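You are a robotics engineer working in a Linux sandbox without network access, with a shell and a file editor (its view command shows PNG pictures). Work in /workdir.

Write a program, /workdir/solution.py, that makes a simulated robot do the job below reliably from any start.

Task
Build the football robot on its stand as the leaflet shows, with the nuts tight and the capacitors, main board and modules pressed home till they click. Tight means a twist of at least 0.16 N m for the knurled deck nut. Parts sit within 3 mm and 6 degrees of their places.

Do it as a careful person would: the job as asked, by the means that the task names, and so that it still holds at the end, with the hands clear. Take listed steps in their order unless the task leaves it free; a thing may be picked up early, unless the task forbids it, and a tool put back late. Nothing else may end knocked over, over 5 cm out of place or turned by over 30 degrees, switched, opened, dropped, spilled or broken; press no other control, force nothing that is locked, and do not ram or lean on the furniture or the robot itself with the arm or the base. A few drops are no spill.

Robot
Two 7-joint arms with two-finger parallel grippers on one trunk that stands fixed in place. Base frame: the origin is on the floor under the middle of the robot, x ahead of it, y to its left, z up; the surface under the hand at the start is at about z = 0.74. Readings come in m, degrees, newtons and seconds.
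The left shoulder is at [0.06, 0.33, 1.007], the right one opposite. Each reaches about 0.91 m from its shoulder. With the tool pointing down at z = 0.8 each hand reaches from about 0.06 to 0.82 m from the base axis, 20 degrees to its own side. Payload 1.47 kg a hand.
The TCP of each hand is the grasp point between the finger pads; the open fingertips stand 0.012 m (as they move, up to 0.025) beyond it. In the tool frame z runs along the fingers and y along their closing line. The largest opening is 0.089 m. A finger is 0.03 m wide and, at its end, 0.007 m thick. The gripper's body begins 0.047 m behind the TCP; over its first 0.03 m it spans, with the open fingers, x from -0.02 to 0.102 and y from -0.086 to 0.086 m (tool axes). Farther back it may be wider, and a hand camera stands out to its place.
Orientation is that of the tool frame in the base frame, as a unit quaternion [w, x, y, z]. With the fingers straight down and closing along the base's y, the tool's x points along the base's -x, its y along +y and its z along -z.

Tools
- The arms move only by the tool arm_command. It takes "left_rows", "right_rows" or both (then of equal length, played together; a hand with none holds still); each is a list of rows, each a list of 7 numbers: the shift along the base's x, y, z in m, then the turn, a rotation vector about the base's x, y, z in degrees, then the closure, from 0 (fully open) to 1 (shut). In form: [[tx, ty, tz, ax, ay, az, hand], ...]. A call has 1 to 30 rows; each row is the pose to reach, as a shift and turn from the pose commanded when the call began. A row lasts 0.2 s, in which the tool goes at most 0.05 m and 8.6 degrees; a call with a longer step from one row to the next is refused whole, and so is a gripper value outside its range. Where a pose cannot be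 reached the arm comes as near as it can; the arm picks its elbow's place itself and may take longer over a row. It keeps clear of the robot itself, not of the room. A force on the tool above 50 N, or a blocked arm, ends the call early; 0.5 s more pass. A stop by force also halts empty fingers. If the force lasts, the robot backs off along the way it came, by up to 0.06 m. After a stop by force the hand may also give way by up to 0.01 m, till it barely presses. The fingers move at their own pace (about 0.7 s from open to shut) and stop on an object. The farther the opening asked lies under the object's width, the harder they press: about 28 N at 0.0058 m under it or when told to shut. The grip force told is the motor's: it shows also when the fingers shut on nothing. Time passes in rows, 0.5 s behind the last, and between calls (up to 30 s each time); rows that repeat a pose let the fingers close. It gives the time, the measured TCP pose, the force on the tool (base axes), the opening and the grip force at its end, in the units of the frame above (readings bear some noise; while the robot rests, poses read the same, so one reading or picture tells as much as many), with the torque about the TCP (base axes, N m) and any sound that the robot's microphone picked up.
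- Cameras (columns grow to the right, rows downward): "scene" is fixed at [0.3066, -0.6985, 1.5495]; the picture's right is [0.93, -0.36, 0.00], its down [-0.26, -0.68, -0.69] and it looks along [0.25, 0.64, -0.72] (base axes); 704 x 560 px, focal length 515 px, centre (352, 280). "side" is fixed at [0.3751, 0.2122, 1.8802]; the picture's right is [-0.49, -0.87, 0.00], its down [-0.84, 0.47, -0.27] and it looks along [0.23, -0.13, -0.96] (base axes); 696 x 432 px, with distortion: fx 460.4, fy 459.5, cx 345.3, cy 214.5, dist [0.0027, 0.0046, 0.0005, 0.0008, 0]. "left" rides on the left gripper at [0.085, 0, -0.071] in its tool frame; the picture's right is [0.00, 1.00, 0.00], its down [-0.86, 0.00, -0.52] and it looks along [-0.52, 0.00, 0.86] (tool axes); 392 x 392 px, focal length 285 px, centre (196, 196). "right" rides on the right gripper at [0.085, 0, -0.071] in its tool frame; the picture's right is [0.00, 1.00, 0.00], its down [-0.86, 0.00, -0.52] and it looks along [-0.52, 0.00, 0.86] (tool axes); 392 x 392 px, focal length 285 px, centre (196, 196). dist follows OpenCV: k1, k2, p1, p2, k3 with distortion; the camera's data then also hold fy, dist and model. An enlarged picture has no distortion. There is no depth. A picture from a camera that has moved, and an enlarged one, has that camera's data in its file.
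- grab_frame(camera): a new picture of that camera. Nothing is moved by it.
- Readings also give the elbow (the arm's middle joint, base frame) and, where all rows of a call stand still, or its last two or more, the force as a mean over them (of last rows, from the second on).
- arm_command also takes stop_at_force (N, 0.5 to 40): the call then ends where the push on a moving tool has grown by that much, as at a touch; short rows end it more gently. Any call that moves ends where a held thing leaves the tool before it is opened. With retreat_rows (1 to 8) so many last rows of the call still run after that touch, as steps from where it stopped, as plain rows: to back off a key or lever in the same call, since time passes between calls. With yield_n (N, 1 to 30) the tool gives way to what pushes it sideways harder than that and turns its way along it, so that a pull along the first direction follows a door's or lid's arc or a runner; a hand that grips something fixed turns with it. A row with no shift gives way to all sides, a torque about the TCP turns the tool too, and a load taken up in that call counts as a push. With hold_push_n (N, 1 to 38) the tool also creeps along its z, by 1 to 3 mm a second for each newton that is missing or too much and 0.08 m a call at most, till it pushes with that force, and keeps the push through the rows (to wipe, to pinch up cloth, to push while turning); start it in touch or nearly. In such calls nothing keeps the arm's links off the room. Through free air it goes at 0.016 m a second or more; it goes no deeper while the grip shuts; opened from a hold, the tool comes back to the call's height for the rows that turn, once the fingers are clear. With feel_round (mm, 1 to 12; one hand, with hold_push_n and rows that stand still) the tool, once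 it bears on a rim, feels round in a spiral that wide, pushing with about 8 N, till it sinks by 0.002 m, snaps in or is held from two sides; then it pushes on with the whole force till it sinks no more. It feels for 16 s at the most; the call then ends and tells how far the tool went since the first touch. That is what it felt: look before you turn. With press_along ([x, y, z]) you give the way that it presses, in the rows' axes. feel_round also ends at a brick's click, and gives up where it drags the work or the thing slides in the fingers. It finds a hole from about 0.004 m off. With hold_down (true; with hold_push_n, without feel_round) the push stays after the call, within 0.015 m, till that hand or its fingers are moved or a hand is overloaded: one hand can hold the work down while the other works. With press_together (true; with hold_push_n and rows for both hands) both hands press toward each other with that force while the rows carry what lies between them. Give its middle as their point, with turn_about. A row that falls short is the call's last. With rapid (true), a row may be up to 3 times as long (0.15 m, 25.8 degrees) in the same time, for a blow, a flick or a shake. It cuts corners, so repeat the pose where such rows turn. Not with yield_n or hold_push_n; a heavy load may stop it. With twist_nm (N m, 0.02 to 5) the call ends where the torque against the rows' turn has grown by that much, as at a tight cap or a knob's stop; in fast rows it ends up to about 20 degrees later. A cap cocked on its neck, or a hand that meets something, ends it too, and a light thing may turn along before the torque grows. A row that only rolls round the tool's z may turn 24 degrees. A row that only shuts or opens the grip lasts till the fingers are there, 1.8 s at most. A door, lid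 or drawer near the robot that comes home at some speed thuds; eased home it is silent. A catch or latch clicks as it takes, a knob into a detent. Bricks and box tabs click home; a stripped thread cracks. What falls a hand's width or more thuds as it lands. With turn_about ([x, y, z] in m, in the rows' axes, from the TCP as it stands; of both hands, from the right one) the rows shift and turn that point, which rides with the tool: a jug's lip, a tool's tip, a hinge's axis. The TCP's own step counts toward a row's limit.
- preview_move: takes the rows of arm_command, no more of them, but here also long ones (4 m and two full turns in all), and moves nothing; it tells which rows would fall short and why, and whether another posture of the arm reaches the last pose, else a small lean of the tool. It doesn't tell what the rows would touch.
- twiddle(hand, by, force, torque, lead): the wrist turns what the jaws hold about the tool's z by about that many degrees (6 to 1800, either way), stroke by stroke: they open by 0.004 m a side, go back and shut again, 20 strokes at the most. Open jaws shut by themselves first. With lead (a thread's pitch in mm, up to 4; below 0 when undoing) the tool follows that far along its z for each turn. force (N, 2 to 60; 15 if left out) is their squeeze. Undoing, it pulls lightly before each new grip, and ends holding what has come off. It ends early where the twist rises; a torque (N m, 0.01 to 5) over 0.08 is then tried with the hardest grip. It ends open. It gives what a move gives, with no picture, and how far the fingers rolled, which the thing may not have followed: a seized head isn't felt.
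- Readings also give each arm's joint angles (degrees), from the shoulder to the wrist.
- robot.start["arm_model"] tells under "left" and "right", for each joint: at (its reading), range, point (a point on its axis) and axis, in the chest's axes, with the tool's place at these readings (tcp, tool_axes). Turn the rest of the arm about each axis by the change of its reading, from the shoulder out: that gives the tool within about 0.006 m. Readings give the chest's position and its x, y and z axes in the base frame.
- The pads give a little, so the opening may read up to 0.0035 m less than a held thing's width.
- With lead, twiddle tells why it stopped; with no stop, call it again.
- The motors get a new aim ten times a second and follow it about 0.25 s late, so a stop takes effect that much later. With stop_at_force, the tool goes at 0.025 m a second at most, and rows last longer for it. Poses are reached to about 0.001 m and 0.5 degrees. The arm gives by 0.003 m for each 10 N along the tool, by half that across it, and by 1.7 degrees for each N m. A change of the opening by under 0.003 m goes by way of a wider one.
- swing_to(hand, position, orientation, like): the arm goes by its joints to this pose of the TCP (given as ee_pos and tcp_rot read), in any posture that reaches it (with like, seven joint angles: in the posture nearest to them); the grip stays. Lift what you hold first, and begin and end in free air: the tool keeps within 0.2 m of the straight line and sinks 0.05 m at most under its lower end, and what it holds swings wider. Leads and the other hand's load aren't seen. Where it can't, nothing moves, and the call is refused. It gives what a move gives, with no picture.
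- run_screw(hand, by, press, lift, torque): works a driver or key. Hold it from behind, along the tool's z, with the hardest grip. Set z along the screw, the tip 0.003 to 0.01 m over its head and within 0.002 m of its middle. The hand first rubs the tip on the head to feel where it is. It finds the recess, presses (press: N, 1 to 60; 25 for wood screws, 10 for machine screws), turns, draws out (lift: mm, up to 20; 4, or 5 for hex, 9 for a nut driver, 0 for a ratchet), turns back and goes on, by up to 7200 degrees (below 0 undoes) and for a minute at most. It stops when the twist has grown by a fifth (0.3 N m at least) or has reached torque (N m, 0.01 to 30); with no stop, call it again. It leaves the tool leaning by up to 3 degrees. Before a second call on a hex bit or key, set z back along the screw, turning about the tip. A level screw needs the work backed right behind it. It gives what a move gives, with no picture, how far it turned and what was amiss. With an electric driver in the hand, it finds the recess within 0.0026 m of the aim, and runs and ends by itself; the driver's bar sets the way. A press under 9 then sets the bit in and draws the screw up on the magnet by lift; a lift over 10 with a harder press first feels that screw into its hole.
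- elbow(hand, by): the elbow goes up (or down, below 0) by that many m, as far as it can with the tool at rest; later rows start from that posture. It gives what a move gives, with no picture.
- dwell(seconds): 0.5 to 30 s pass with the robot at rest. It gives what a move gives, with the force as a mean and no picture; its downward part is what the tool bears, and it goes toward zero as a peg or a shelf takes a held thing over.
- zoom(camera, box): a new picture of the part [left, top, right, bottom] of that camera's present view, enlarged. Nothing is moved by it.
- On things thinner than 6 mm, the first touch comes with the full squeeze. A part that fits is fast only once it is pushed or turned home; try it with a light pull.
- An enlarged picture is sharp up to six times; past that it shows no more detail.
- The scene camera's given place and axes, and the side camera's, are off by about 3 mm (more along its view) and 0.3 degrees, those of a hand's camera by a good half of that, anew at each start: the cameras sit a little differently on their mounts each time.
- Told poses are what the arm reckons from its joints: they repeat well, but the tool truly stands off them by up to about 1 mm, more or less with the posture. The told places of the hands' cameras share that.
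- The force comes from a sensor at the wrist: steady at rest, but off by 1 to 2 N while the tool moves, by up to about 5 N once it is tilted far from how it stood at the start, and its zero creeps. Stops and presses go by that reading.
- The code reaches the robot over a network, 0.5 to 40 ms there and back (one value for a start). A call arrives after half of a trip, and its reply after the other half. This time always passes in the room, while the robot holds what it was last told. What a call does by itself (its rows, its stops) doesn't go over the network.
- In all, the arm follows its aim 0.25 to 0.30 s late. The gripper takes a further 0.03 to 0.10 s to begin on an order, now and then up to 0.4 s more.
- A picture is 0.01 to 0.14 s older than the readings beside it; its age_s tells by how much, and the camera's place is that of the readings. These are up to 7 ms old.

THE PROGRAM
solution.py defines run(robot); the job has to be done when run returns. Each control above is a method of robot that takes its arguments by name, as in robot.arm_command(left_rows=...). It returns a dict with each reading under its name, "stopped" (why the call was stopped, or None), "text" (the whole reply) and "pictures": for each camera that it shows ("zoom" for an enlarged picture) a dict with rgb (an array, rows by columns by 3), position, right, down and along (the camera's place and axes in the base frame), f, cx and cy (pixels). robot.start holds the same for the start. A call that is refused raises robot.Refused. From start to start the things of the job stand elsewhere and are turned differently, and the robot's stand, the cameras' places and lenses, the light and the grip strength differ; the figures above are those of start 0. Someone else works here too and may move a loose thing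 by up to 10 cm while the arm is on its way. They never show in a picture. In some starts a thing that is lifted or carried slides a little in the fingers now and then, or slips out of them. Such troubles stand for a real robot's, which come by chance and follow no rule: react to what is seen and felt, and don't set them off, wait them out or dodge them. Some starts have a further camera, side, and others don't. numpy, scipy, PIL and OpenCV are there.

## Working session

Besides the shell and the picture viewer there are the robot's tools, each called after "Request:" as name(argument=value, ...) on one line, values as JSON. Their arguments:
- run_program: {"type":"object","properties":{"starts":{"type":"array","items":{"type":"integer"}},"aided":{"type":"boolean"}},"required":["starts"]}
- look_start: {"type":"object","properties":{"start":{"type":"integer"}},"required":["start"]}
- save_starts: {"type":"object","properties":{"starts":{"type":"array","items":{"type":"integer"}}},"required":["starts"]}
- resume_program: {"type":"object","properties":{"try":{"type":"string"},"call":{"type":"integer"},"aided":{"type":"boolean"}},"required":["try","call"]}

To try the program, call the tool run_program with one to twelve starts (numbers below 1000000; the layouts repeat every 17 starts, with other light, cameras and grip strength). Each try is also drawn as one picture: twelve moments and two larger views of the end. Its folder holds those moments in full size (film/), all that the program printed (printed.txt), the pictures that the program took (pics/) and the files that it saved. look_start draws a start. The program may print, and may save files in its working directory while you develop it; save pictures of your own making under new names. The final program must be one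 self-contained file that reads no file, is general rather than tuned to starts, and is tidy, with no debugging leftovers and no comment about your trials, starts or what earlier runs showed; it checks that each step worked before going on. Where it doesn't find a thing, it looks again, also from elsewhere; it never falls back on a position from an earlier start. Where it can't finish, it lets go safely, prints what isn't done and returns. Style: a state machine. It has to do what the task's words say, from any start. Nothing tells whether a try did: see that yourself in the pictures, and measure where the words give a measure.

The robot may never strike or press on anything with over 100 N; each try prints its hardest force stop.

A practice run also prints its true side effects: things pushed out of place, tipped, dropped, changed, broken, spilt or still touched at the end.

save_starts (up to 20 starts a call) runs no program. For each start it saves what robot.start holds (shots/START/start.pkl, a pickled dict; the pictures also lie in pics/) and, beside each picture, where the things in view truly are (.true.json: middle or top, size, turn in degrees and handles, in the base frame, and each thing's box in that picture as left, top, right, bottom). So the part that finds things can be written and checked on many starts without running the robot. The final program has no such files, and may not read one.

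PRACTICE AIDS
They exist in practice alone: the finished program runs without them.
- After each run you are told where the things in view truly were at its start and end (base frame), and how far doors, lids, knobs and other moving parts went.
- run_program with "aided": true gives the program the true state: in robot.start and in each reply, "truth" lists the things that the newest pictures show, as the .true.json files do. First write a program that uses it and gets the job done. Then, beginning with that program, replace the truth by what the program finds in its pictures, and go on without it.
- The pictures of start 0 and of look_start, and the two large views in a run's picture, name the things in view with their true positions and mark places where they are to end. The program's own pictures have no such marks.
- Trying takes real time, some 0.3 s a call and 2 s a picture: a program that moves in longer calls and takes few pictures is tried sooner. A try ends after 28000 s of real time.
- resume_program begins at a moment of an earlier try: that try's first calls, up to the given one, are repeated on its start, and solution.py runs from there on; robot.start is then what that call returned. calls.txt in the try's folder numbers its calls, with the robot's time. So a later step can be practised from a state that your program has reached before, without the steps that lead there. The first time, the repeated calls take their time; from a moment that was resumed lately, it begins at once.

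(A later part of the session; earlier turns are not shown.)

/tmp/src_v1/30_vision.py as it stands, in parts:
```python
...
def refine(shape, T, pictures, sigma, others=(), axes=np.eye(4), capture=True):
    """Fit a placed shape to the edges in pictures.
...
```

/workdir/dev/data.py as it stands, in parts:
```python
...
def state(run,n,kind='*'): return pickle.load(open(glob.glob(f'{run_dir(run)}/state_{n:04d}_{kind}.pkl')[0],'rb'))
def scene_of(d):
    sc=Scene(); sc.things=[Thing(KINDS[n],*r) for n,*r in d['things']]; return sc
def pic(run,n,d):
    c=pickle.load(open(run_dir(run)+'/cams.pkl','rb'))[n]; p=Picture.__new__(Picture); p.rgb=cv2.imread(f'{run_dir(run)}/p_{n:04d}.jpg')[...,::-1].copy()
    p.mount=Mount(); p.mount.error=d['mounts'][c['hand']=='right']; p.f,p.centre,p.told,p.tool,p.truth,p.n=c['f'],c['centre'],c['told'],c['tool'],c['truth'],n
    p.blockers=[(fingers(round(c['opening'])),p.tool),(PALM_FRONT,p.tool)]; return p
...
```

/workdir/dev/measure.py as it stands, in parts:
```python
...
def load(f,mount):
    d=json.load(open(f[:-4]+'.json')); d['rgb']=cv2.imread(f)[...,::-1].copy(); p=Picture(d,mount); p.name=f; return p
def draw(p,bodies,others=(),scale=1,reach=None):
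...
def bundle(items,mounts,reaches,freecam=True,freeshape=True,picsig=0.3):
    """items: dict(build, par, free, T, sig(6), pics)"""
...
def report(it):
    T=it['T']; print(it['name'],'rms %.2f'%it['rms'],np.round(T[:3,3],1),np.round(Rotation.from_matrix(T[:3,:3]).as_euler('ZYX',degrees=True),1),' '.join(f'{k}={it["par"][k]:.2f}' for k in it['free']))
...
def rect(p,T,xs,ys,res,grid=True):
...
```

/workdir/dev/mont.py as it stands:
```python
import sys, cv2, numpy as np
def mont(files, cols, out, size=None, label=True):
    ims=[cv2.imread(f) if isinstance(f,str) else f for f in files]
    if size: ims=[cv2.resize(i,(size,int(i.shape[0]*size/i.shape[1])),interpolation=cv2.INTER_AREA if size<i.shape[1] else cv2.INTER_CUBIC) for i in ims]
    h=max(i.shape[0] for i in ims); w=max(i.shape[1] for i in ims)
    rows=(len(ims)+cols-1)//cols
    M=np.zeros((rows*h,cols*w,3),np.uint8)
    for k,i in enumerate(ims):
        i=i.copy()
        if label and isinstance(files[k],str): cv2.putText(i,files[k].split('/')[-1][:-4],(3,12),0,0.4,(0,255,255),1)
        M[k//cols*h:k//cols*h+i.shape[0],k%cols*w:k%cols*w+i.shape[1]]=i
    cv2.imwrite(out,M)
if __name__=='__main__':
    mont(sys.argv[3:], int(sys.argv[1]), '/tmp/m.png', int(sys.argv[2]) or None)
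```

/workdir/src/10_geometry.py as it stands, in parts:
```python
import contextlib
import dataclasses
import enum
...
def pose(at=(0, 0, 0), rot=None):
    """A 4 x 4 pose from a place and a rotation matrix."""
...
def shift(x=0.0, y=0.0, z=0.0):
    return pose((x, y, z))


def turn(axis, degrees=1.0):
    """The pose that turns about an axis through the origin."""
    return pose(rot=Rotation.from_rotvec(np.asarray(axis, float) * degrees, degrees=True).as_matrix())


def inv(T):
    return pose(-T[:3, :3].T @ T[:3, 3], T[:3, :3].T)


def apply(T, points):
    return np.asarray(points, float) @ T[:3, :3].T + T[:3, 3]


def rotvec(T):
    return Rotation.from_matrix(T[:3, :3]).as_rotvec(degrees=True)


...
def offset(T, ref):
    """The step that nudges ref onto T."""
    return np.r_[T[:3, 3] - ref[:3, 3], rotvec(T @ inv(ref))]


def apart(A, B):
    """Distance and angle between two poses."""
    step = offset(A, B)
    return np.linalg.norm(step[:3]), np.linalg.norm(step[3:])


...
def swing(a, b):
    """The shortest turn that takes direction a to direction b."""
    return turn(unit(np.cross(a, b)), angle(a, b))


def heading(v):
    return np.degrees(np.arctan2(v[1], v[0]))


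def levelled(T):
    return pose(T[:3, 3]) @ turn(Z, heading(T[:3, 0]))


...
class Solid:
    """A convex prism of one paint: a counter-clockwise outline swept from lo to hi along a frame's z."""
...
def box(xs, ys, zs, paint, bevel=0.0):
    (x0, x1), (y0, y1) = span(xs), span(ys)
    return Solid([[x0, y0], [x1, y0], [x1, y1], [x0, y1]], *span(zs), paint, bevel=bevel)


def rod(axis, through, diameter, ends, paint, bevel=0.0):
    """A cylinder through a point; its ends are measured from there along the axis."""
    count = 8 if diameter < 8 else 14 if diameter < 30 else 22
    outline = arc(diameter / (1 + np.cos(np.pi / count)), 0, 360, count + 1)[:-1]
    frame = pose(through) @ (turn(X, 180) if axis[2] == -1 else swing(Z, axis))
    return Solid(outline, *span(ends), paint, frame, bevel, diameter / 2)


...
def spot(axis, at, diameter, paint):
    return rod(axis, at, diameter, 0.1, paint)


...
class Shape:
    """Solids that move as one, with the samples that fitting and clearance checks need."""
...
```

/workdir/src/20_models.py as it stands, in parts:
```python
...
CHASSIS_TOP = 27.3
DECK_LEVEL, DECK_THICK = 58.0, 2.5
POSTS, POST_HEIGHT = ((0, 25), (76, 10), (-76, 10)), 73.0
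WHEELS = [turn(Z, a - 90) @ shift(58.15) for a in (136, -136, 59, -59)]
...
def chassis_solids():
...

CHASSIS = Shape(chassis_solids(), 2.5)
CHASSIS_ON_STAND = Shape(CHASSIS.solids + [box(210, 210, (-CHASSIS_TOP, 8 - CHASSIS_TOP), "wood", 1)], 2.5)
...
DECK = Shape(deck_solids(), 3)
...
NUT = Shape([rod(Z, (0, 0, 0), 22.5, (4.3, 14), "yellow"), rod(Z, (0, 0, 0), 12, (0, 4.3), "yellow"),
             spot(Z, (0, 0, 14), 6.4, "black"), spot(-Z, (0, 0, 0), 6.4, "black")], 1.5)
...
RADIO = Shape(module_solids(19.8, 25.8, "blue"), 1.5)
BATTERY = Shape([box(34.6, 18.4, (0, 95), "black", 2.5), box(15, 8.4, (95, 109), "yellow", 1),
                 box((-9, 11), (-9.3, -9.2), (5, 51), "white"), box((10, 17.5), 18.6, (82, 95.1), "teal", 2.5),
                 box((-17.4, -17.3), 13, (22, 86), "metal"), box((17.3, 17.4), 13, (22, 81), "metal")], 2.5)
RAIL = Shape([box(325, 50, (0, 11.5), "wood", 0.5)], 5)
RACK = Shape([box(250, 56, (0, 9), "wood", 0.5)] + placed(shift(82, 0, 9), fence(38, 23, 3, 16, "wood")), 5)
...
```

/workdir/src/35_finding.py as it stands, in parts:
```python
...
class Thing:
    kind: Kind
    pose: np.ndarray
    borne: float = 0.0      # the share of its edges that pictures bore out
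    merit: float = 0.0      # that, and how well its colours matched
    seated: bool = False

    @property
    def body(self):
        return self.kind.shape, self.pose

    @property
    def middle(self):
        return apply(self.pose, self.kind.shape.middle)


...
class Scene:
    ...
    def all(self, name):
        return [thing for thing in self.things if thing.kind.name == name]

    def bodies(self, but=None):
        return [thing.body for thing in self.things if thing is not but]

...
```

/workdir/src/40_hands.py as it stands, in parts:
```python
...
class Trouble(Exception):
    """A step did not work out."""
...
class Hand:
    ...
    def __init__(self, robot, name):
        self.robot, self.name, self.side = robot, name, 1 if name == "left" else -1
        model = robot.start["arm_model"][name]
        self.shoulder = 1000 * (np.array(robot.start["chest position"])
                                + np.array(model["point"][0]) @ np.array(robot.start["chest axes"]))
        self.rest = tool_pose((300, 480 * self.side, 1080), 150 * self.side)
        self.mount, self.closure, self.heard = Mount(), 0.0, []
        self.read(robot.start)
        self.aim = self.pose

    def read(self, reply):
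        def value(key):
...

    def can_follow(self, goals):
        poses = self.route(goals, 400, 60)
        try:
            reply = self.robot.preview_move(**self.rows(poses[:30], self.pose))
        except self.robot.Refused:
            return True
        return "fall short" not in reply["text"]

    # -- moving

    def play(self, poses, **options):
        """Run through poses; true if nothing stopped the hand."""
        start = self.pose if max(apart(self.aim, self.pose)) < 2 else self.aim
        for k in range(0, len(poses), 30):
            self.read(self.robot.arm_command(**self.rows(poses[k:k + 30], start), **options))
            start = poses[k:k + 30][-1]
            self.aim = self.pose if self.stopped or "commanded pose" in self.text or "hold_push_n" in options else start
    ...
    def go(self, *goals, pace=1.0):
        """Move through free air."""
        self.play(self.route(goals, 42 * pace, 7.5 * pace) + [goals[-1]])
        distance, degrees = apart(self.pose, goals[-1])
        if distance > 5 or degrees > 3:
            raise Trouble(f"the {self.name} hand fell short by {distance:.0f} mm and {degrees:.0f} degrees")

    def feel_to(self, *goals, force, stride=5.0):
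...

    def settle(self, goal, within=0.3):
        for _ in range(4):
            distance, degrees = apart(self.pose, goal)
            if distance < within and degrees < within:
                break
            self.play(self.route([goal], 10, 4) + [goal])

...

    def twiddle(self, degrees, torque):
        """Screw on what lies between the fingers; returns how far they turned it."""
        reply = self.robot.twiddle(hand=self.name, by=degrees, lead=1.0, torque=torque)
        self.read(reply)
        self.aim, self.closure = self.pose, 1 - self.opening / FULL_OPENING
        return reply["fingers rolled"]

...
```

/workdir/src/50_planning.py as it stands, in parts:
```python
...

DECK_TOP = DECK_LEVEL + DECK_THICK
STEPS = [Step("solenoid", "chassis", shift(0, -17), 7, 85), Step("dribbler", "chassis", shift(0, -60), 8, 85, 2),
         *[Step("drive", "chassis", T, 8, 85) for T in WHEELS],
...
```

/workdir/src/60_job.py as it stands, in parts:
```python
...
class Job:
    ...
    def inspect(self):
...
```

```bash
cd /workdir/runs/015_start0 && python ../../dev/mont.py 4 400 p_0720.jpg p_0723.jpg p_0725.jpg v_0728_hover.jpg v_0733_held.jpg v_0736_held.jpg v_0737_deck.jpg v_0746_seated.jpg; sed -n '/^def load/,$p' ../../dev/measure.py; tail -22 printed.txt | cut -c1-250
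```

```text
def load(f,mount):
    d=json.load(open(f[:-4]+'.json')); d['rgb']=cv2.imread(f)[...,::-1].copy(); p=Picture(d,mount); p.name=f; return p
def draw(p,bodies,others=(),scale=1,reach=None):
    im=cv2.resize(p.rgb[...,::-1],None,fx=scale,fy=scale,interpolation=cv2.INTER_CUBIC)
    for k,(shape,T) in enumerate(bodies):
        o=Outline(p,shape,T,list(others)+bodies[:k]+bodies[k+1:])
        if not len(o.index): continue
        uv=(p.project(o.locate(T)[0])[0]+.5)*scale-.5
        for q,s,w in zip(uv,o.signed,o.weight):
            cv2.circle(im,tuple(int(round(x*8)) for x in q),7,(0,255,0) if s else (255,0,255) if w>.5 else (255,255,0),-1,cv2.LINE_AA,3)
    return im
def bundle(items,mounts,reaches,freecam=True,freeshape=True,picsig=0.3):
    """items: dict(build, par, free, T, sig(6), pics)"""
    pics=list({id(p):p for it in items for p in it['pics']}.values())
    for p in pics:
        if not hasattr(p,'told0'): p.told0=p.told.copy()
    for it in items: it.setdefault('T0',it['T'].copy()); it.setdefault('par0',dict(it['par']))
    for reach in reaches:
        n=6*len(mounts)+3*len(pics); cols=[]
        for it in items: cols.append(n); n+=6+(len(it['free']) if freeshape else 0)
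        H=np.zeros((n,n)); g=np.zeros(n)
        for it,c0 in zip(items,cols):
            shape=Shape(it['build'](**it['par']),it.get('step',1.5)); T=it['T']; alt=[]
            if freeshape: alt=[Shape(it['build'](**{**it['par'],k:it['par'][k]+1e-4}),it.get('step',1.5)) for k in it['free']]
            res=[]
            for o in outlines(it['pics'],shape,T,()):
                pts,out,s,w=o.match(T,reach); w=w/(1+(s/(reach*.35))**2)**2/0.3**2; res.append(s[w>1])
                J=np.zeros((len(s),n)); J[:,c0:c0+6]=levers(pts,out,T)
                P=o.picture.pose; L=levers(pts,out,P); m=mounts.index(o.picture.mount)
                J[:,6*m:6*m+3]=-L[:,:3]@P[:3,:3]; J[:,6*m+3:6*m+6]=-L[:,3:]@P[:3,:3]
                k=6*len(mounts)+3*[id(p) for p in pics].index(id(o.picture)); J[:,k:k+3]=-out
                for k,a in enumerate(alt):
                    if len(a.edges[0])!=len(shape.edges[0]): continue
                    o.shape=a; J[:,c0+6+k]=np.clip(np.sum((o.locate(T)[0]-pts)*out,1)/1e-4,-5,5)
                H+=J.T@(J*w[:,None]); g+=J.T@(w*s)
            it['rms']=np.sqrt(np.mean(np.concatenate(res)**2)) if res else -1
            pr=1/np.array(it['sig'],float)**2; H[range(c0,c0+6),range(c0,c0+6)]+=pr; g[c0:c0+6]-=pr*offset(T,it['T0'])
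            for k,a in enumerate(alt):
                nm=it['free'][k]; H[c0+6+k,c0+6+k]+=2; g[c0+6+k]-=.1*(it['par'][nm]-it['par0'][nm])
        for m,M in enumerate(mounts):
            pr=1/np.array([1.5]*3+[.17]*3)**2*(20 if freecam else 1e8); H[range(6*m,6*m+6),range(6*m,6*m+6)]+=pr
            if freecam: g[6*m:6*m+6]-=pr*offset(M.error,np.eye(4))
        for k,p in enumerate(pics):
            c=6*len(mounts)+3*k; pr=20/picsig**2; H[range(c,c+3),range(c,c+3)]+=pr; g[c:c+3]-=pr*(p.told[:3,3]-p.told0[:3,3])
        d=np.linalg.solve(H,g)
        for m,M in enumerate(mounts): M.error=M.error@nudge(np.eye(4),d[6*m:6*m+6])
        for k,p in enumerate(pics): c=6*len(mounts)+3*k; p.told[:3,3]+=d[c:c+3]
        for it,c0 in zip(items,cols):
            it['T']=nudge(it['T'],d[c0:c0+6])
            if freeshape:
                for k,nm in enumerate(it['free']): it['par'][nm]+=d[c0+6+k]
def report(it):
    T=it['T']; print(it['name'],'rms %.2f'%it['rms'],np.round(T[:3,3],1),np.round(Rotation.from_matrix(T[:3,:3]).as_euler('ZYX',degrees=True),1),' '.join(f'{k}={it["par"][k]:.2f}' for k in it['free']))
def tri(obs):
    A=np.zeros((3,3));b=np.zeros(3)
    for p,u,v in obs:
        d=p.rays([u,v]);M=np.eye(3)-np.outer(d,d);A+=M;b+=M@p.pose[:3,3]
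    return np.linalg.solve(A,b)
def onz(p,u,v,z):
    d=p.rays([u,v]); e=p.pose[:3,3]; return e+d*(z-e[2])/d[2]
def rect(p,T,xs,ys,res,grid=True):
    gx=np.arange(xs[0],xs[1],res); gy=np.arange(ys[1],ys[0],-res)
    P=np.stack([*np.meshgrid(gx,gy),np.zeros((len(gy),len(gx)))],-1)
    im=cv2.remap(p.rgb,p.project(apply(T,P))[0].astype(np.float32),None,cv2.INTER_CUBIC)[...,::-1].copy()
    if grid:
        for x in range(int(np.ceil(xs[0]/10))*10,xs[1],10):
            for y in range(int(np.ceil(ys[0]/10))*10,ys[1],10):
                cv2.drawMarker(im,(int(round((x-xs[0])/res)),int(round((ys[1]-y)/res))),(0,255,0),0,5)
            cv2.putText(im,str(x),(int((x-xs[0])/res)-8,10),0,.33,(0,255,255))
        for y in range(int(np.ceil(ys[0]/10))*10,ys[1],10): cv2.putText(im,str(y),(0,int((ys[1]-y)/res)+3),0,.33,(0,255,255))
    return im
     718 seated 0.74 [ 0.01  0.63 -0.24  1.4  -0.24  0.26]
718 CHOOSE battery t1127
718 INSPECT battery t1127
    [ 670. -446.  794.] merit 1.28 borne 0.41 [truth-est [0.8 0.3 0.6] tilt 0/0 yaw -90.0/-91]
725 PLAN battery t1146
    right w34.8 p12 open 51 final True goal [704. -53. 768.]
725 PICK battery t1146
     728 hover 0.21 [truth-est [ 0.1 -0.6  0.7] tilt 0/0 yaw -90.0/-91]
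     731 grip 34.40 34.80 [ 0.13  0.53 -0.04]
     733 held 0.30 [-0.19  0.   -0.03  0.03 -0.3   0.01] 34.40
733 ALIGN battery t1159
     736 held 0.31 [-0.08 -0.01 -0.02  0.02 -0.15  0.  ] 34.40
     737 deck 0.72 [-0.38  0.48  0.08 -0.05  0.93 -0.09]
737 INSERT battery t1168
     741 over 64.86 [-0.14  0.1  64.87  0.39  0.06  0.17]
     743 down -0.52 [ 0.36 -0.3  -0.53 -0.3  -0.15  0.1 ] [-0.6  0.   2.7] False [] [ 276. -232. 1187.]
745 VERIFY battery t1192
     746 deck 0.61 [ 0.08 -0.02 -0.04 -0.17  0.38 -0.06]
     746 seated 0.42 [-0.32 -0.01 -0.08  0.24  0.52  0.16]
746 CHOOSE  t1193
746 FINISH  t1193
real time 1193 {'twiddle': 720, 'arm_command': 417, 'zoom': 33} cpu 24
```

View /tmp/m.png

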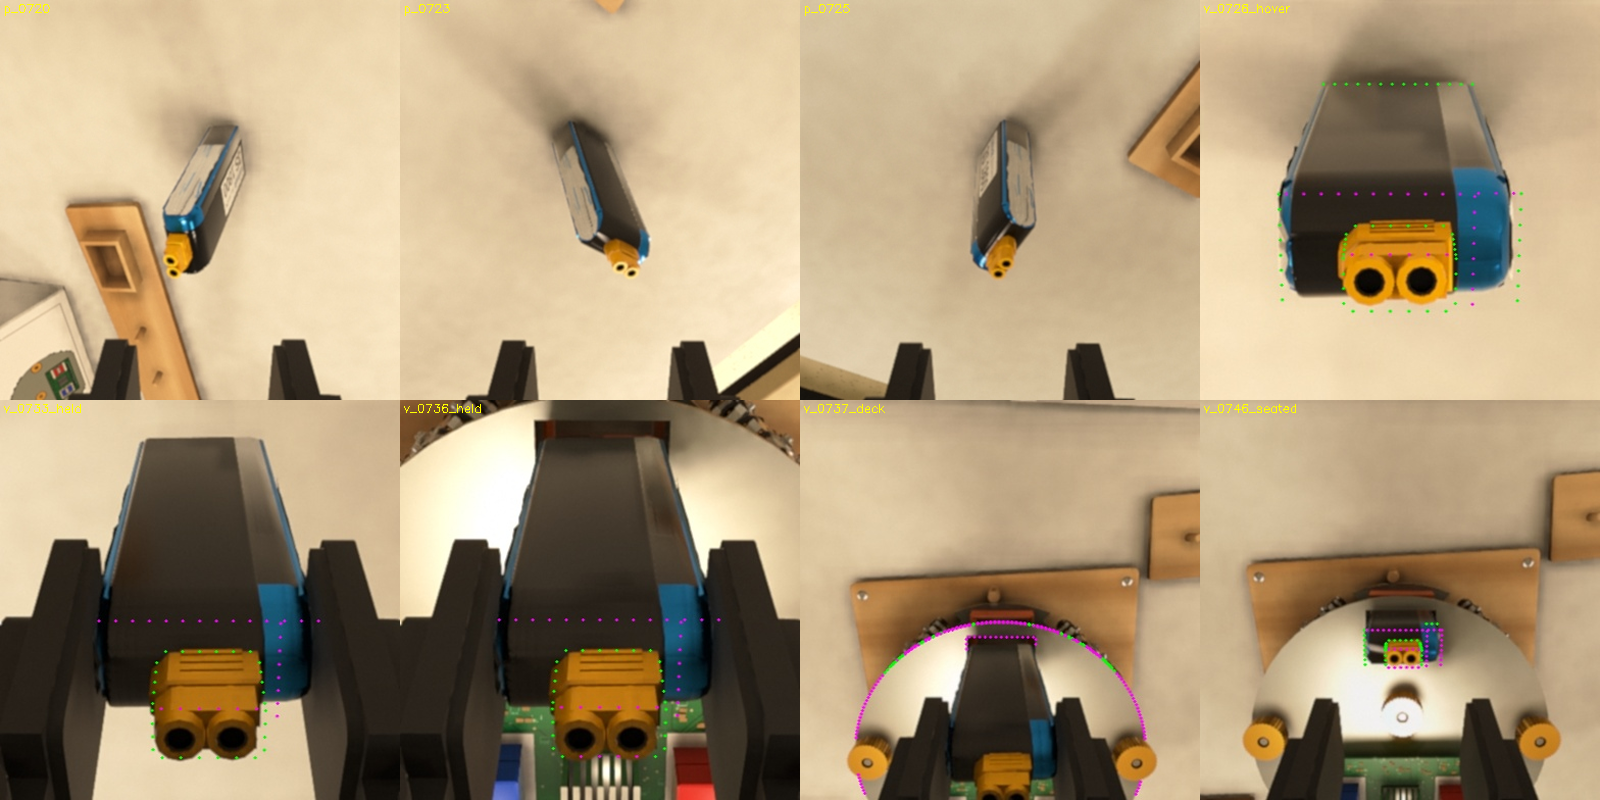

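```bash
cd /workdir && cat > /tmp/bat.py <<'E'
exec(open('/workdir/dev/data.py').read())
d=state('015',725,'PICK'); sc=scene_of(d); th=sc.all('battery')[0]
ps=[pic('015',n,d) for n in (720,723,725,728)]
T=pose((670.6,-446.0,740),turn(Z,-90.5)[:3,:3])
ims=[]
for p in ps:
    e=apply(inv(T),p.pose[:3,3]); print(e)
    s=np.sign(e[1]); ims.append(rect(p,T@shift(0,s*9.2,0)@turn(X,90),(-30,30),(-8,118),0.2))
    s=np.sign(e[0]); 
    if abs(e[0])>40: ims.append(rect(p,T@shift(s*17.3,0,0)@turn(Z,90)@turn(X,90),(-20,20),(-8,118),0.2))
cv2.imwrite('/tmp/m.png',np.hstack(ims))
E
python /tmp/bat.py
```

```text
[136.1  -80.57 274.67]
[-135.83   92.8   272.12]
[-127.82  -76.43  281.05]
[ -0.    50.7  258.25]
```

View /tmp/m.png

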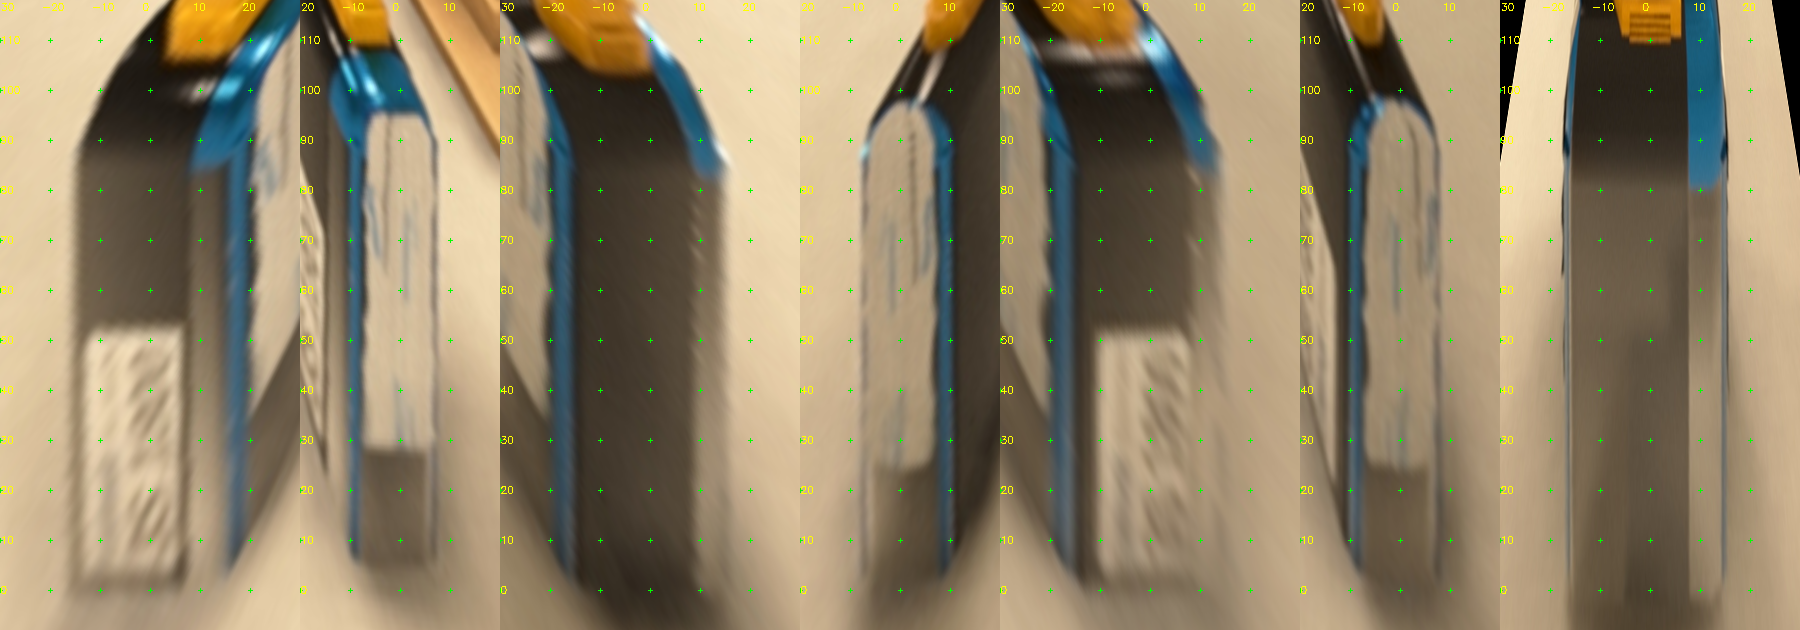

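```bash
cd /workdir && cat > /tmp/bat.py <<'E'
exec(open('/workdir/dev/data.py').read())
d=state('015',725,'PICK'); sc=scene_of(d); th=sc.all('battery')[0]
ps=[pic('015',n,d) for n in (720,723,725,728)]
T=pose((670.6,-446.0,740),turn(Z,-90.5)[:3,:3])
def slab(xs,deep,sh,top,tw,paint,bevel=0,lo=0):
    return Solid([(-deep,lo),(deep,lo),(deep,sh),(tw,top),(-tw,top),(-deep,sh)],*xs,paint,pose(rot=np.array([Y,Z,X]).T),bevel)
def build(w=15.3,d=9.2,sh=84,top=93,tw=4,w2=16.8,d2=8.4,t2=90,pw=7.6,pd=4,ph=102,rx=3.6,rd=7,rh=109,hd=4,l0=-11.5,l1=8,lz0=4,lz1=52,tx=8,px=0,sw=6.5,s0=25,s1=84):
    return [slab((-w,w),d,sh,top,tw,'black'), slab((-w2,w2),d2,sh-1,t2,tw,'teal',1,0.3), slab((tx,w+.1),d+.1,sh,top+.1,tw+.1,'teal',0,82),
      box((-17.3,17.3),2*sw,(s0,s1),'metal'), box((l0,l1),(-d-.1,-d),(lz0,lz1),'white'),
      box((px-pw,px+pw),2*pd,(top-1,ph),'yellow',.5)]+[s for x in (px-rx,px+rx) for s in (rod(Z,(x,0,0),rd,(ph,rh),'yellow'),spot(Z,(x,0,rh),hd,'black'))]
import inspect
par={k:v.default for k,v in inspect.signature(build).parameters.items()}
it=dict(name='bat',build=build,par=par,free=[k for k in par if k not in('d',)],T=T,sig=[1,1,.05,.1,.1,1],pics=ps)
M=ps[0].mount
for p in ps: p.mount=M
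bundle([it],[M],[2,2,1.5,1.5,1,1,.8,.8,.6,.6],freecam=False); report(it)
sh=Shape(build(**it['par']),2)
print(refine(sh,it['T'],ps[:3],(1,1,.3,.3,.3,1))[1],refine(sh,it['T'],ps[3:],(1,1,.3,.3,.3,1))[1])
ims=[draw(p,[(sh,it['T'])]) for p in ps]
for n,s in ((733,'ALIGN'),(737,'INSERT')):
    d=state('015',n,s); p=pic('015',min(n,736),d); T2,b=refine(sh,p.tool@d['held'],[p],(0.7,.4,.4,.4,1.5,.5),(),p.tool); print(b,offset(T2,p.tool@d['held'])); ims.append(draw(p,[(sh,T2)]))
mont(ims,3,'/tmp/m.png',560)
E
python /tmp/bat.py
```

```text
bat rms 0.13 [ 670.6 -445.4  740. ] [-90.3   0.   -0.1] w=15.21 sh=85.48 top=95.30 tw=5.16 w2=15.94 d2=9.41 t2=91.59 pw=7.35 pd=4.46 ph=101.23 rx=3.50 rd=6.86 rh=109.35 hd=2.96 l0=-12.06 l1=7.98 lz0=4.98 lz1=51.65 tx=8.42 px=0.11 sw=6.71 s0=26.61 s1=84.21
0.5571117372313933 0.4780164147965637
0.5357057892346663 [-0.1   0.35 -0.02  0.13 -0.23  0.04]
0.47160730039605914 [ 0.5   0.46  0.08  0.12 -0.44  0.01]
```

View /tmp/m.png

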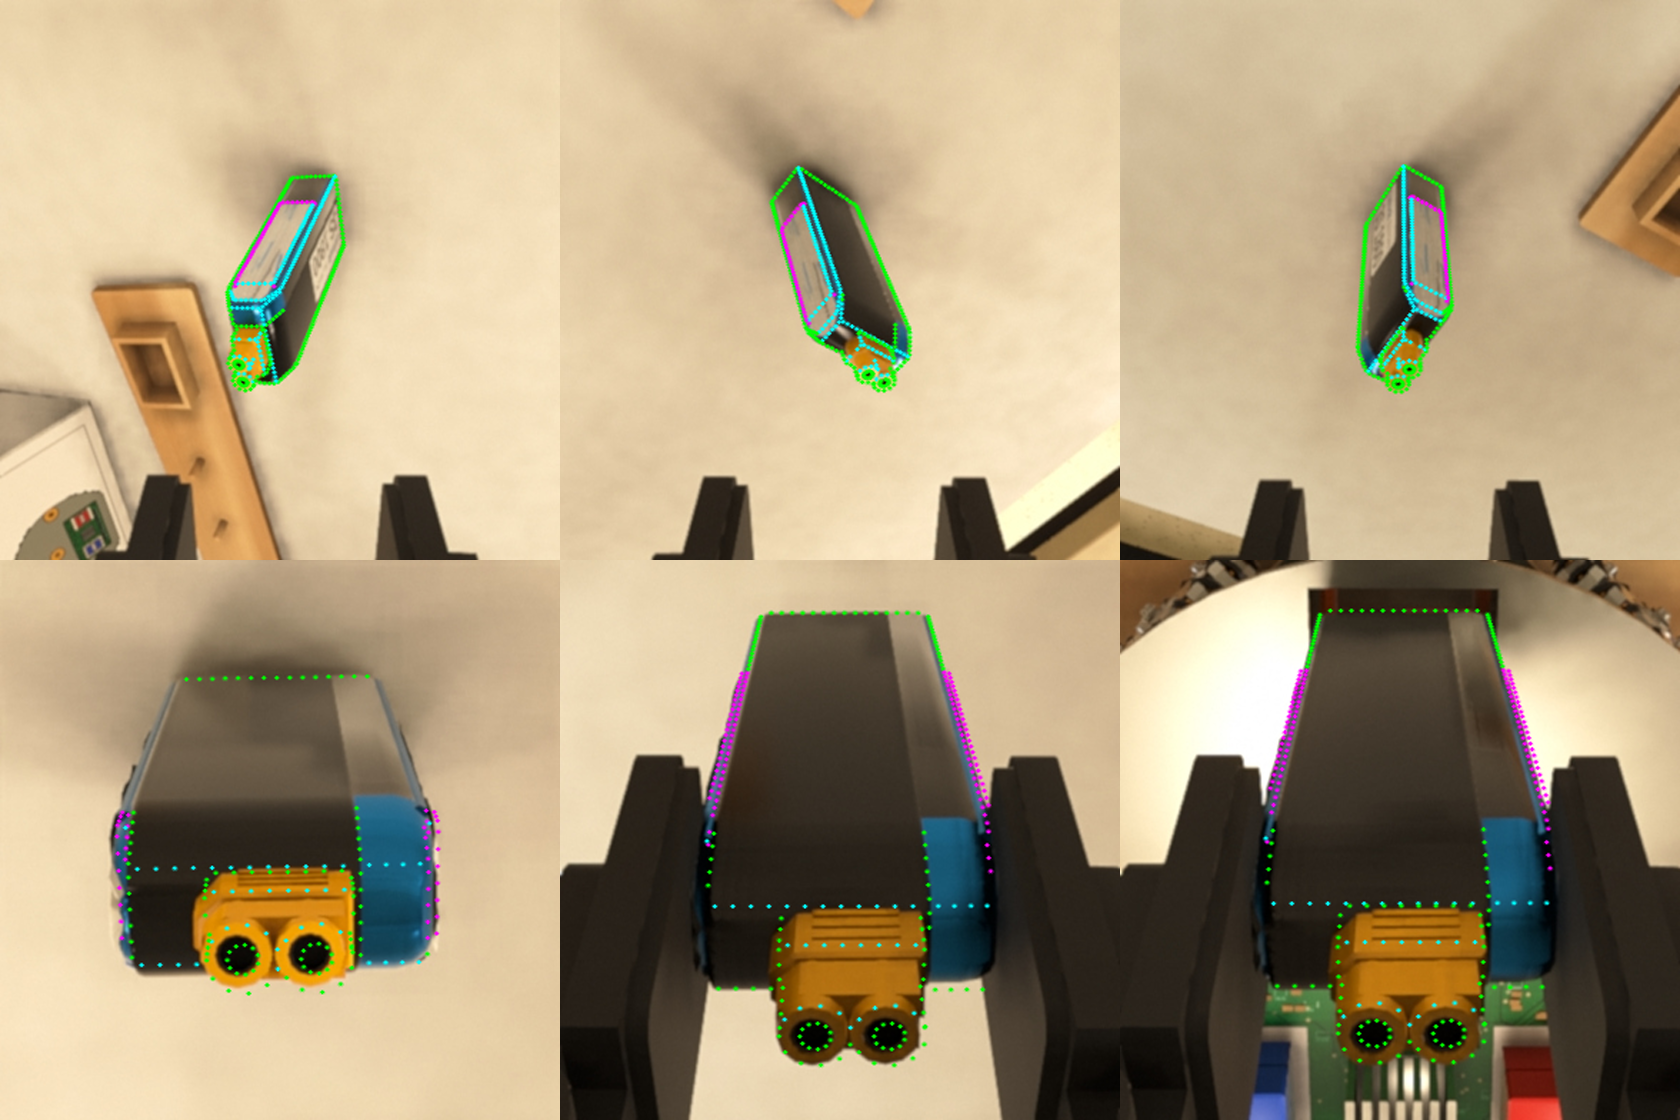

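```bash
cd /workdir && python - <<'E'
import re
p='src/20_models.py'; s=open(p).read()
old=s[s.index('BATTERY = Shape('):s.index('RAIL = Shape')]
s=s.replace(old,'BATTERY = Shape(battery_solids(), 2)\nSTUD = Shape([rod(Z, (0, 0, 0), 5.9, (-3, POST_HEIGHT - DECK_TOP), "metal", 0.5)], 0.8)\n')
s=s.replace('''CHASSIS = Shape(chassis_solids(), 2.5)''','''def battery_solids():
    def slab(xs, foot, proud, paint):
        side = [(9.25 + proud, foot), (9.25 + proud, 85.5), (5.2 + proud, 95.2 + proud)]
        return Solid(side + [(-y, z) for y, z in side[::-1]], *xs, paint, pose(rot=np.array([Y, Z, X]).T))

    return [slab((-16, 16), 0, 0, "black"), slab((8.4, 16.1), 82, 0.1, "teal"), box(34.4, 13.4, (26, 84.5), "metal"),
            box((-12, 8), (-9.35, -9.25), (5, 51.7), "white"), box(15.2, 8.4, (94, 101.3), "yellow", 0.5)] \\
        + [solid for x in (3.5, -3.5) for solid in (rod(Z, (x, 0, 0), 6.8, (101.3, 109.3), "yellow"),
                                                    spot(Z, (x, 0, 109.3), 3.7, "black"))]


CHASSIS = Shape(chassis_solids(), 2.5)''')
s=s.replace('DECK_LEVEL, DECK_THICK = 58.0, 2.5\n','DECK_LEVEL, DECK_THICK, DECK_TOP = 58.0, 2.5, 60.5\n')
open(p,'w').write(s)
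p='src/50_planning.py'; s=open(p).read()
s=s.replace('DECK_TOP = DECK_LEVEL + DECK_THICK\n','')
open(p,'w').write(s)
E
cat > /tmp/t1.py <<'E'
exec(open('/workdir/dev/data.py').read())
ims=[]
for n,s,k in ((564,'INSERT',563),(619,'INSERT',618)):
    d=state('015',n,s); sc=scene_of(d); p=pic('015',k,d); goal=d['way'][3]
    others=[(NUT,p.tool@d['held']),sc.all('deck')[0].body]
    T,b=refine(STUD,goal,[p],(2,2,.3,.1,.1,.1),others); print(b,offset(T,goal)); ims.append(draw(p,[(STUD,T)],others))
# deck with wider yaw
for n,s,k in ((542,'VERIFY',543),(560,'ALIGN',564),(573,'VERIFY',574),(614,'ALIGN',619),(628,'VERIFY',629),(648,'ALIGN',653)):
    d=state('015',n,s); sc=scene_of(d); p=pic('015',k,d); dk=sc.all('deck')[0]
    for sg in ((1.2,1.2,.4,1.5,1.5,.7),(1.5,1.5,.3,.8,.8,2)):
        T,b=refine(DECK,dk.pose,[p],sg,sc.bodies(dk)); print(k,'%.2f'%b,T[:3,3],'%.2f'%heading(T[:3,0]),rotvec(swing(Z,T[:3,2])))
    ims.append(draw(p,[(DECK,T)],sc.bodies(dk)))
mont(ims,4,'/tmp/m.png',420)
E
python /tmp/t1.py
```

```text
0.6404827107736065 [-1.6   1.16 -0.   -0.   -0.    0.  ]
0.7100462362128065 [ 3.51 -1.22 -0.01  0.    0.   -0.  ]
543 0.49 [635.68 -48.31 825.77] -90.27 [0.2  0.27 0.  ]
543 0.65 [635.73 -48.23 825.77] -93.32 [0.07 0.39 0.  ]
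564 0.43 [635.09 -47.38 825.77] -90.64 [-0.22 -0.22  0.  ]
564 0.56 [635.25 -47.52 825.77] -93.33 [-0.04 -0.02  0.  ]
574 0.54 [635.41 -49.1  825.71] -90.80 [0.79 0.42 0.  ]
574 0.61 [635.36 -49.31 825.75] -93.16 [0.3  0.34 0.  ]
619 0.69 [635.73 -49.74 825.7 ] -90.79 [ 0.16 -0.    0.  ]
619 0.70 [635.74 -49.75 825.7 ] -92.71 [ 0.11 -0.06  0.  ]
629 0.57 [635.76 -49.04 825.71] -91.55 [-0.69  0.16  0.  ]
629 0.63 [635.6  -49.68 825.74] -93.38 [ 0.03 -0.02  0.  ]
653 0.42 [635.64 -49.65 825.87] -91.87 [-0.05  0.29  0.  ]
653 0.51 [635.52 -49.65 825.78] -93.31 [-0.04  0.06  0.  ]
```

View /tmp/m.png

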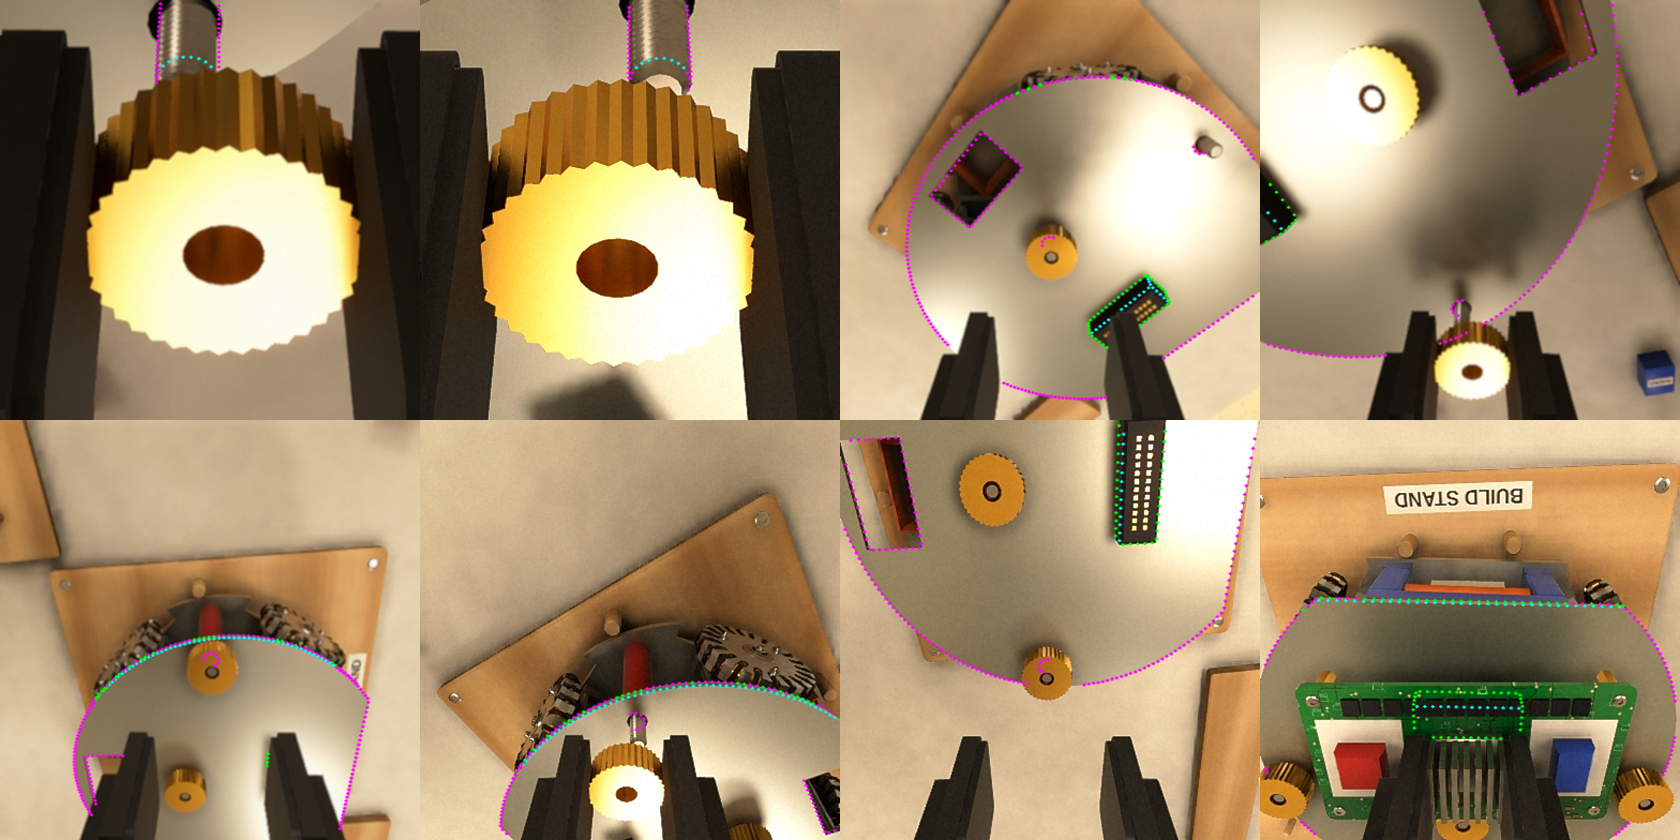

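```bash
cd /workdir && python - <<'E'
p='src/20_models.py'; s=open(p).read()
s=s[:s.index('STUD = Shape')]+s[s.index('RAIL = Shape'):]
open(p,'w').write(s)

p='src/10_geometry.py'; s=open(p).read()
s=s.replace('import contextlib\n','import collections\nimport contextlib\n')
s=s.replace('''def levelled(T):
    return pose(T[:3, 3]) @ turn(Z, heading(T[:3, 0]))''','''def levelled(T, height):
    return shift(*T[:2, 3], height) @ turn(Z, heading(T[:3, 0]))''')
open(p,'w').write(s)

p='src/35_finding.py'; s=open(p).read()
s=s.replace('''    seated: bool = False

''','''    seated: object = None   # the step of the leaflet that it has been fitted for

''')
open(p,'w').write(s)

p='src/40_hands.py'; s=open(p).read()
s=s[:s.index('    def can_follow')]+s[s.index('    # -- moving'):]
s=s.replace('''        distance, degrees = apart(self.pose, goals[-1])
        if distance > 5''','''        distance, degrees = apart(self.pose, goals[-1])
        if self.stopped:
            raise Trouble(self.stopped)
        if distance > 5''')
s=s.replace('''    def settle(self, goal, within=0.3):
        for _ in range(4):
            distance, degrees = apart(self.pose, goal)
            if distance < within and degrees < within:
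                break''','''    def settle(self, goal):
        for _ in range(3):
            distance, degrees = apart(self.pose, goal)
            if distance < 0.35 and degrees < 0.55:
                break''')
s=s.replace('''        reply = self.robot.twiddle(hand=self.name, by=degrees, lead=1.0, torque=torque)''','''        reply = self.robot.twiddle(hand=self.name, by=degrees, lead=float(np.sign(degrees)), torque=torque)''')
s=s.replace('''        """Screw on what lies between the fingers; returns how far they turned it."""''','''        """Screw on or off what lies between the fingers; returns how far they turned."""''')
s=s.replace('''    def twiddle(self''','''    def untangle(self):
        """Swing into the usual posture at the resting place."""
        x, y, z, w = Rotation.from_matrix(self.rest[:3, :3]).as_quat()
        self.read(self.robot.swing_to(hand=self.name, position=list(self.rest[:3, 3] / 1000), orientation=[w, x, y, z],
                                      like=list(self.usual_joints)))
        self.aim = self.pose

    def twiddle(self''')
s=s.replace('''        self.aim = self.pose

    def read(''','''        self.aim, self.usual_joints = self.pose, self.joints

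    def read(''')
open(p,'w').write(s)
E
grep -n "joint" runs/010_start0/calls.txt | head -3; head -c 1500 runs/010_start0/calls.txt; python - <<'E'
exec(open('/workdir/dev/data.py').read())
import glob
for f in sorted(glob.glob('/workdir/runs/01[0135]*/state_*PLAN.pkl')):
    d=pickle.load(open(f,'rb')); l=d['last']
    for h in ('left','right'):
        p=np.array(l[h+'_ee_pos'])
        if abs(abs(p[1])-.48)<.01 and abs(p[0]-.3)<.01: print(f[14:17],d['n'],h,np.array(l[h+'_joint angles']).round(0))
E
```

```text
1 6.7 s arm_command
2 7.6 s arm_command
3 11.5 s arm_command
4 11.5 s zoom
5 11.5 s zoom
6 13.3 s arm_command
7 13.3 s zoom
8 13.3 s zoom
9 15.2 s arm_command
10 15.2 s zoom
11 15.2 s zoom
12 17.1 s arm_command
13 17.1 s zoom
14 17.1 s zoom
15 18.8 s arm_command
16 18.9 s zoom
17 18.9 s zoom
18 23.0 s arm_command
19 23.0 s grab_frame
20 29.6 s arm_command
21 31.1 s arm_command
22 34.3 s arm_command
23 34.3 s zoom
24 34.3 s zoom
25 36.0 s arm_command
26 36.0 s zoom
27 36.0 s zoom
28 37.8 s arm_command
29 37.8 s zoom
30 37.8 s zoom
31 39.5 s arm_command
32 39.5 s zoom
33 39.6 s zoom
34 41.3 s arm_command
35 41.3 s zoom
36 41.3 s zoom
37 75.7 s arm_command
38 75.7 s zoom
39 79.8 s arm_command
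40 79.8 s zoom
41 86.5 s arm_command
42 88.8 s arm_command
43 88.8 s zoom
44 92.2 s arm_command
45 92.2 s zoom
46 99.0 s arm_command
47 104.2 s arm_command
48 104.2 s zoom
49 112.1 s arm_command
50 118.9 s arm_command
51 118.9 s zoom
52 122.9 s arm_command
53 122.9 s zoom
54 129.5 s arm_command
55 130.5 s arm_command
56 130.5 s zoom
57 134.4 s arm_command
58 134.4 s zoom
59 141.2 s arm_command
60 147.8 s arm_command
61 147.8 s zoom
62 156.1 s arm_command
63 157.2 s arm_command
64 163.5 s arm_command
65 163.5 s zoom
66 169.9 s arm_command
67 169.9 s zoom
68 176.3 s arm_command
69 176.3 s zoom
70 178.9 s arm_command
71 181.3 s arm_command
72 181.3 s zoom
73 185.3 s arm_command
74 186.2 s arm_command
75 187.1 s arm_command
76 188.1 s arm_command
77 189.0 s arm_command
78 190.1 s arm_command
79010 69 left [ 23. -50. -33. 130. -25.  95. -32.]
010 99 left [ 23. -50. -33. 130. -25.  95. -32.]
010 129 right [ 106.   45. -153.  131.   18.   91.  -84.]
011 160 right [  85.   54. -144.  129.   29.   98.  -97.]
011 179 right [  85.   54. -144.  129.   29.   98.  -97.]
011 208 right [  85.   54. -144.  129.   29.   98.  -97.]
011 228 right [  85.   54. -144.  129.   29.   98.  -97.]
011 250 right [  85.   54. -144.  129.   29.   98.  -97.]
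011 278 right [  85.   54. -144.  129.   29.   98.  -97.]
011 301 right [  85.   54. -144.  129.   29.   98.  -97.]
011 331 left [-20. -38.  -8. 132.  -5.  87. -56.]
013 332 left [-20. -39.  -8. 132.  -5.  87. -56.]
013 362 left [-20. -39.  -8. 132.  -5.  87. -56.]
013 392 left [-20. -39.  -8. 132.  -5.  87. -56.]
013 424 left [-20. -39.  -8. 132.  -5.  87. -56.]
013 457 left [-20. -39.  -8. 132.  -5.  87. -56.]
013 489 right [ 112.   43. -156.  131.   16.   90.  -80.]
013 518 left [ 29. -53. -35. 130. -28.  97. -28.]
015 549 left [ 29. -54. -36. 130. -28.  97. -28.]
015 580 left [ 29. -53. -35. 130. -28.  97. -28.]
015 602 left [ 29. -53. -35. 130. -28.  97. -28.]
015 636 right [-29. -38.  -2. 132.  -2.  86. -60.]
015 669 left [-42. -38.   7. 131.   4.  87. -67.]
015 699 left [-42. -38.   7. 131.   4.  87. -67.]
015 725 left [-42. -38.   7. 131.   4.  87. -67.]
```

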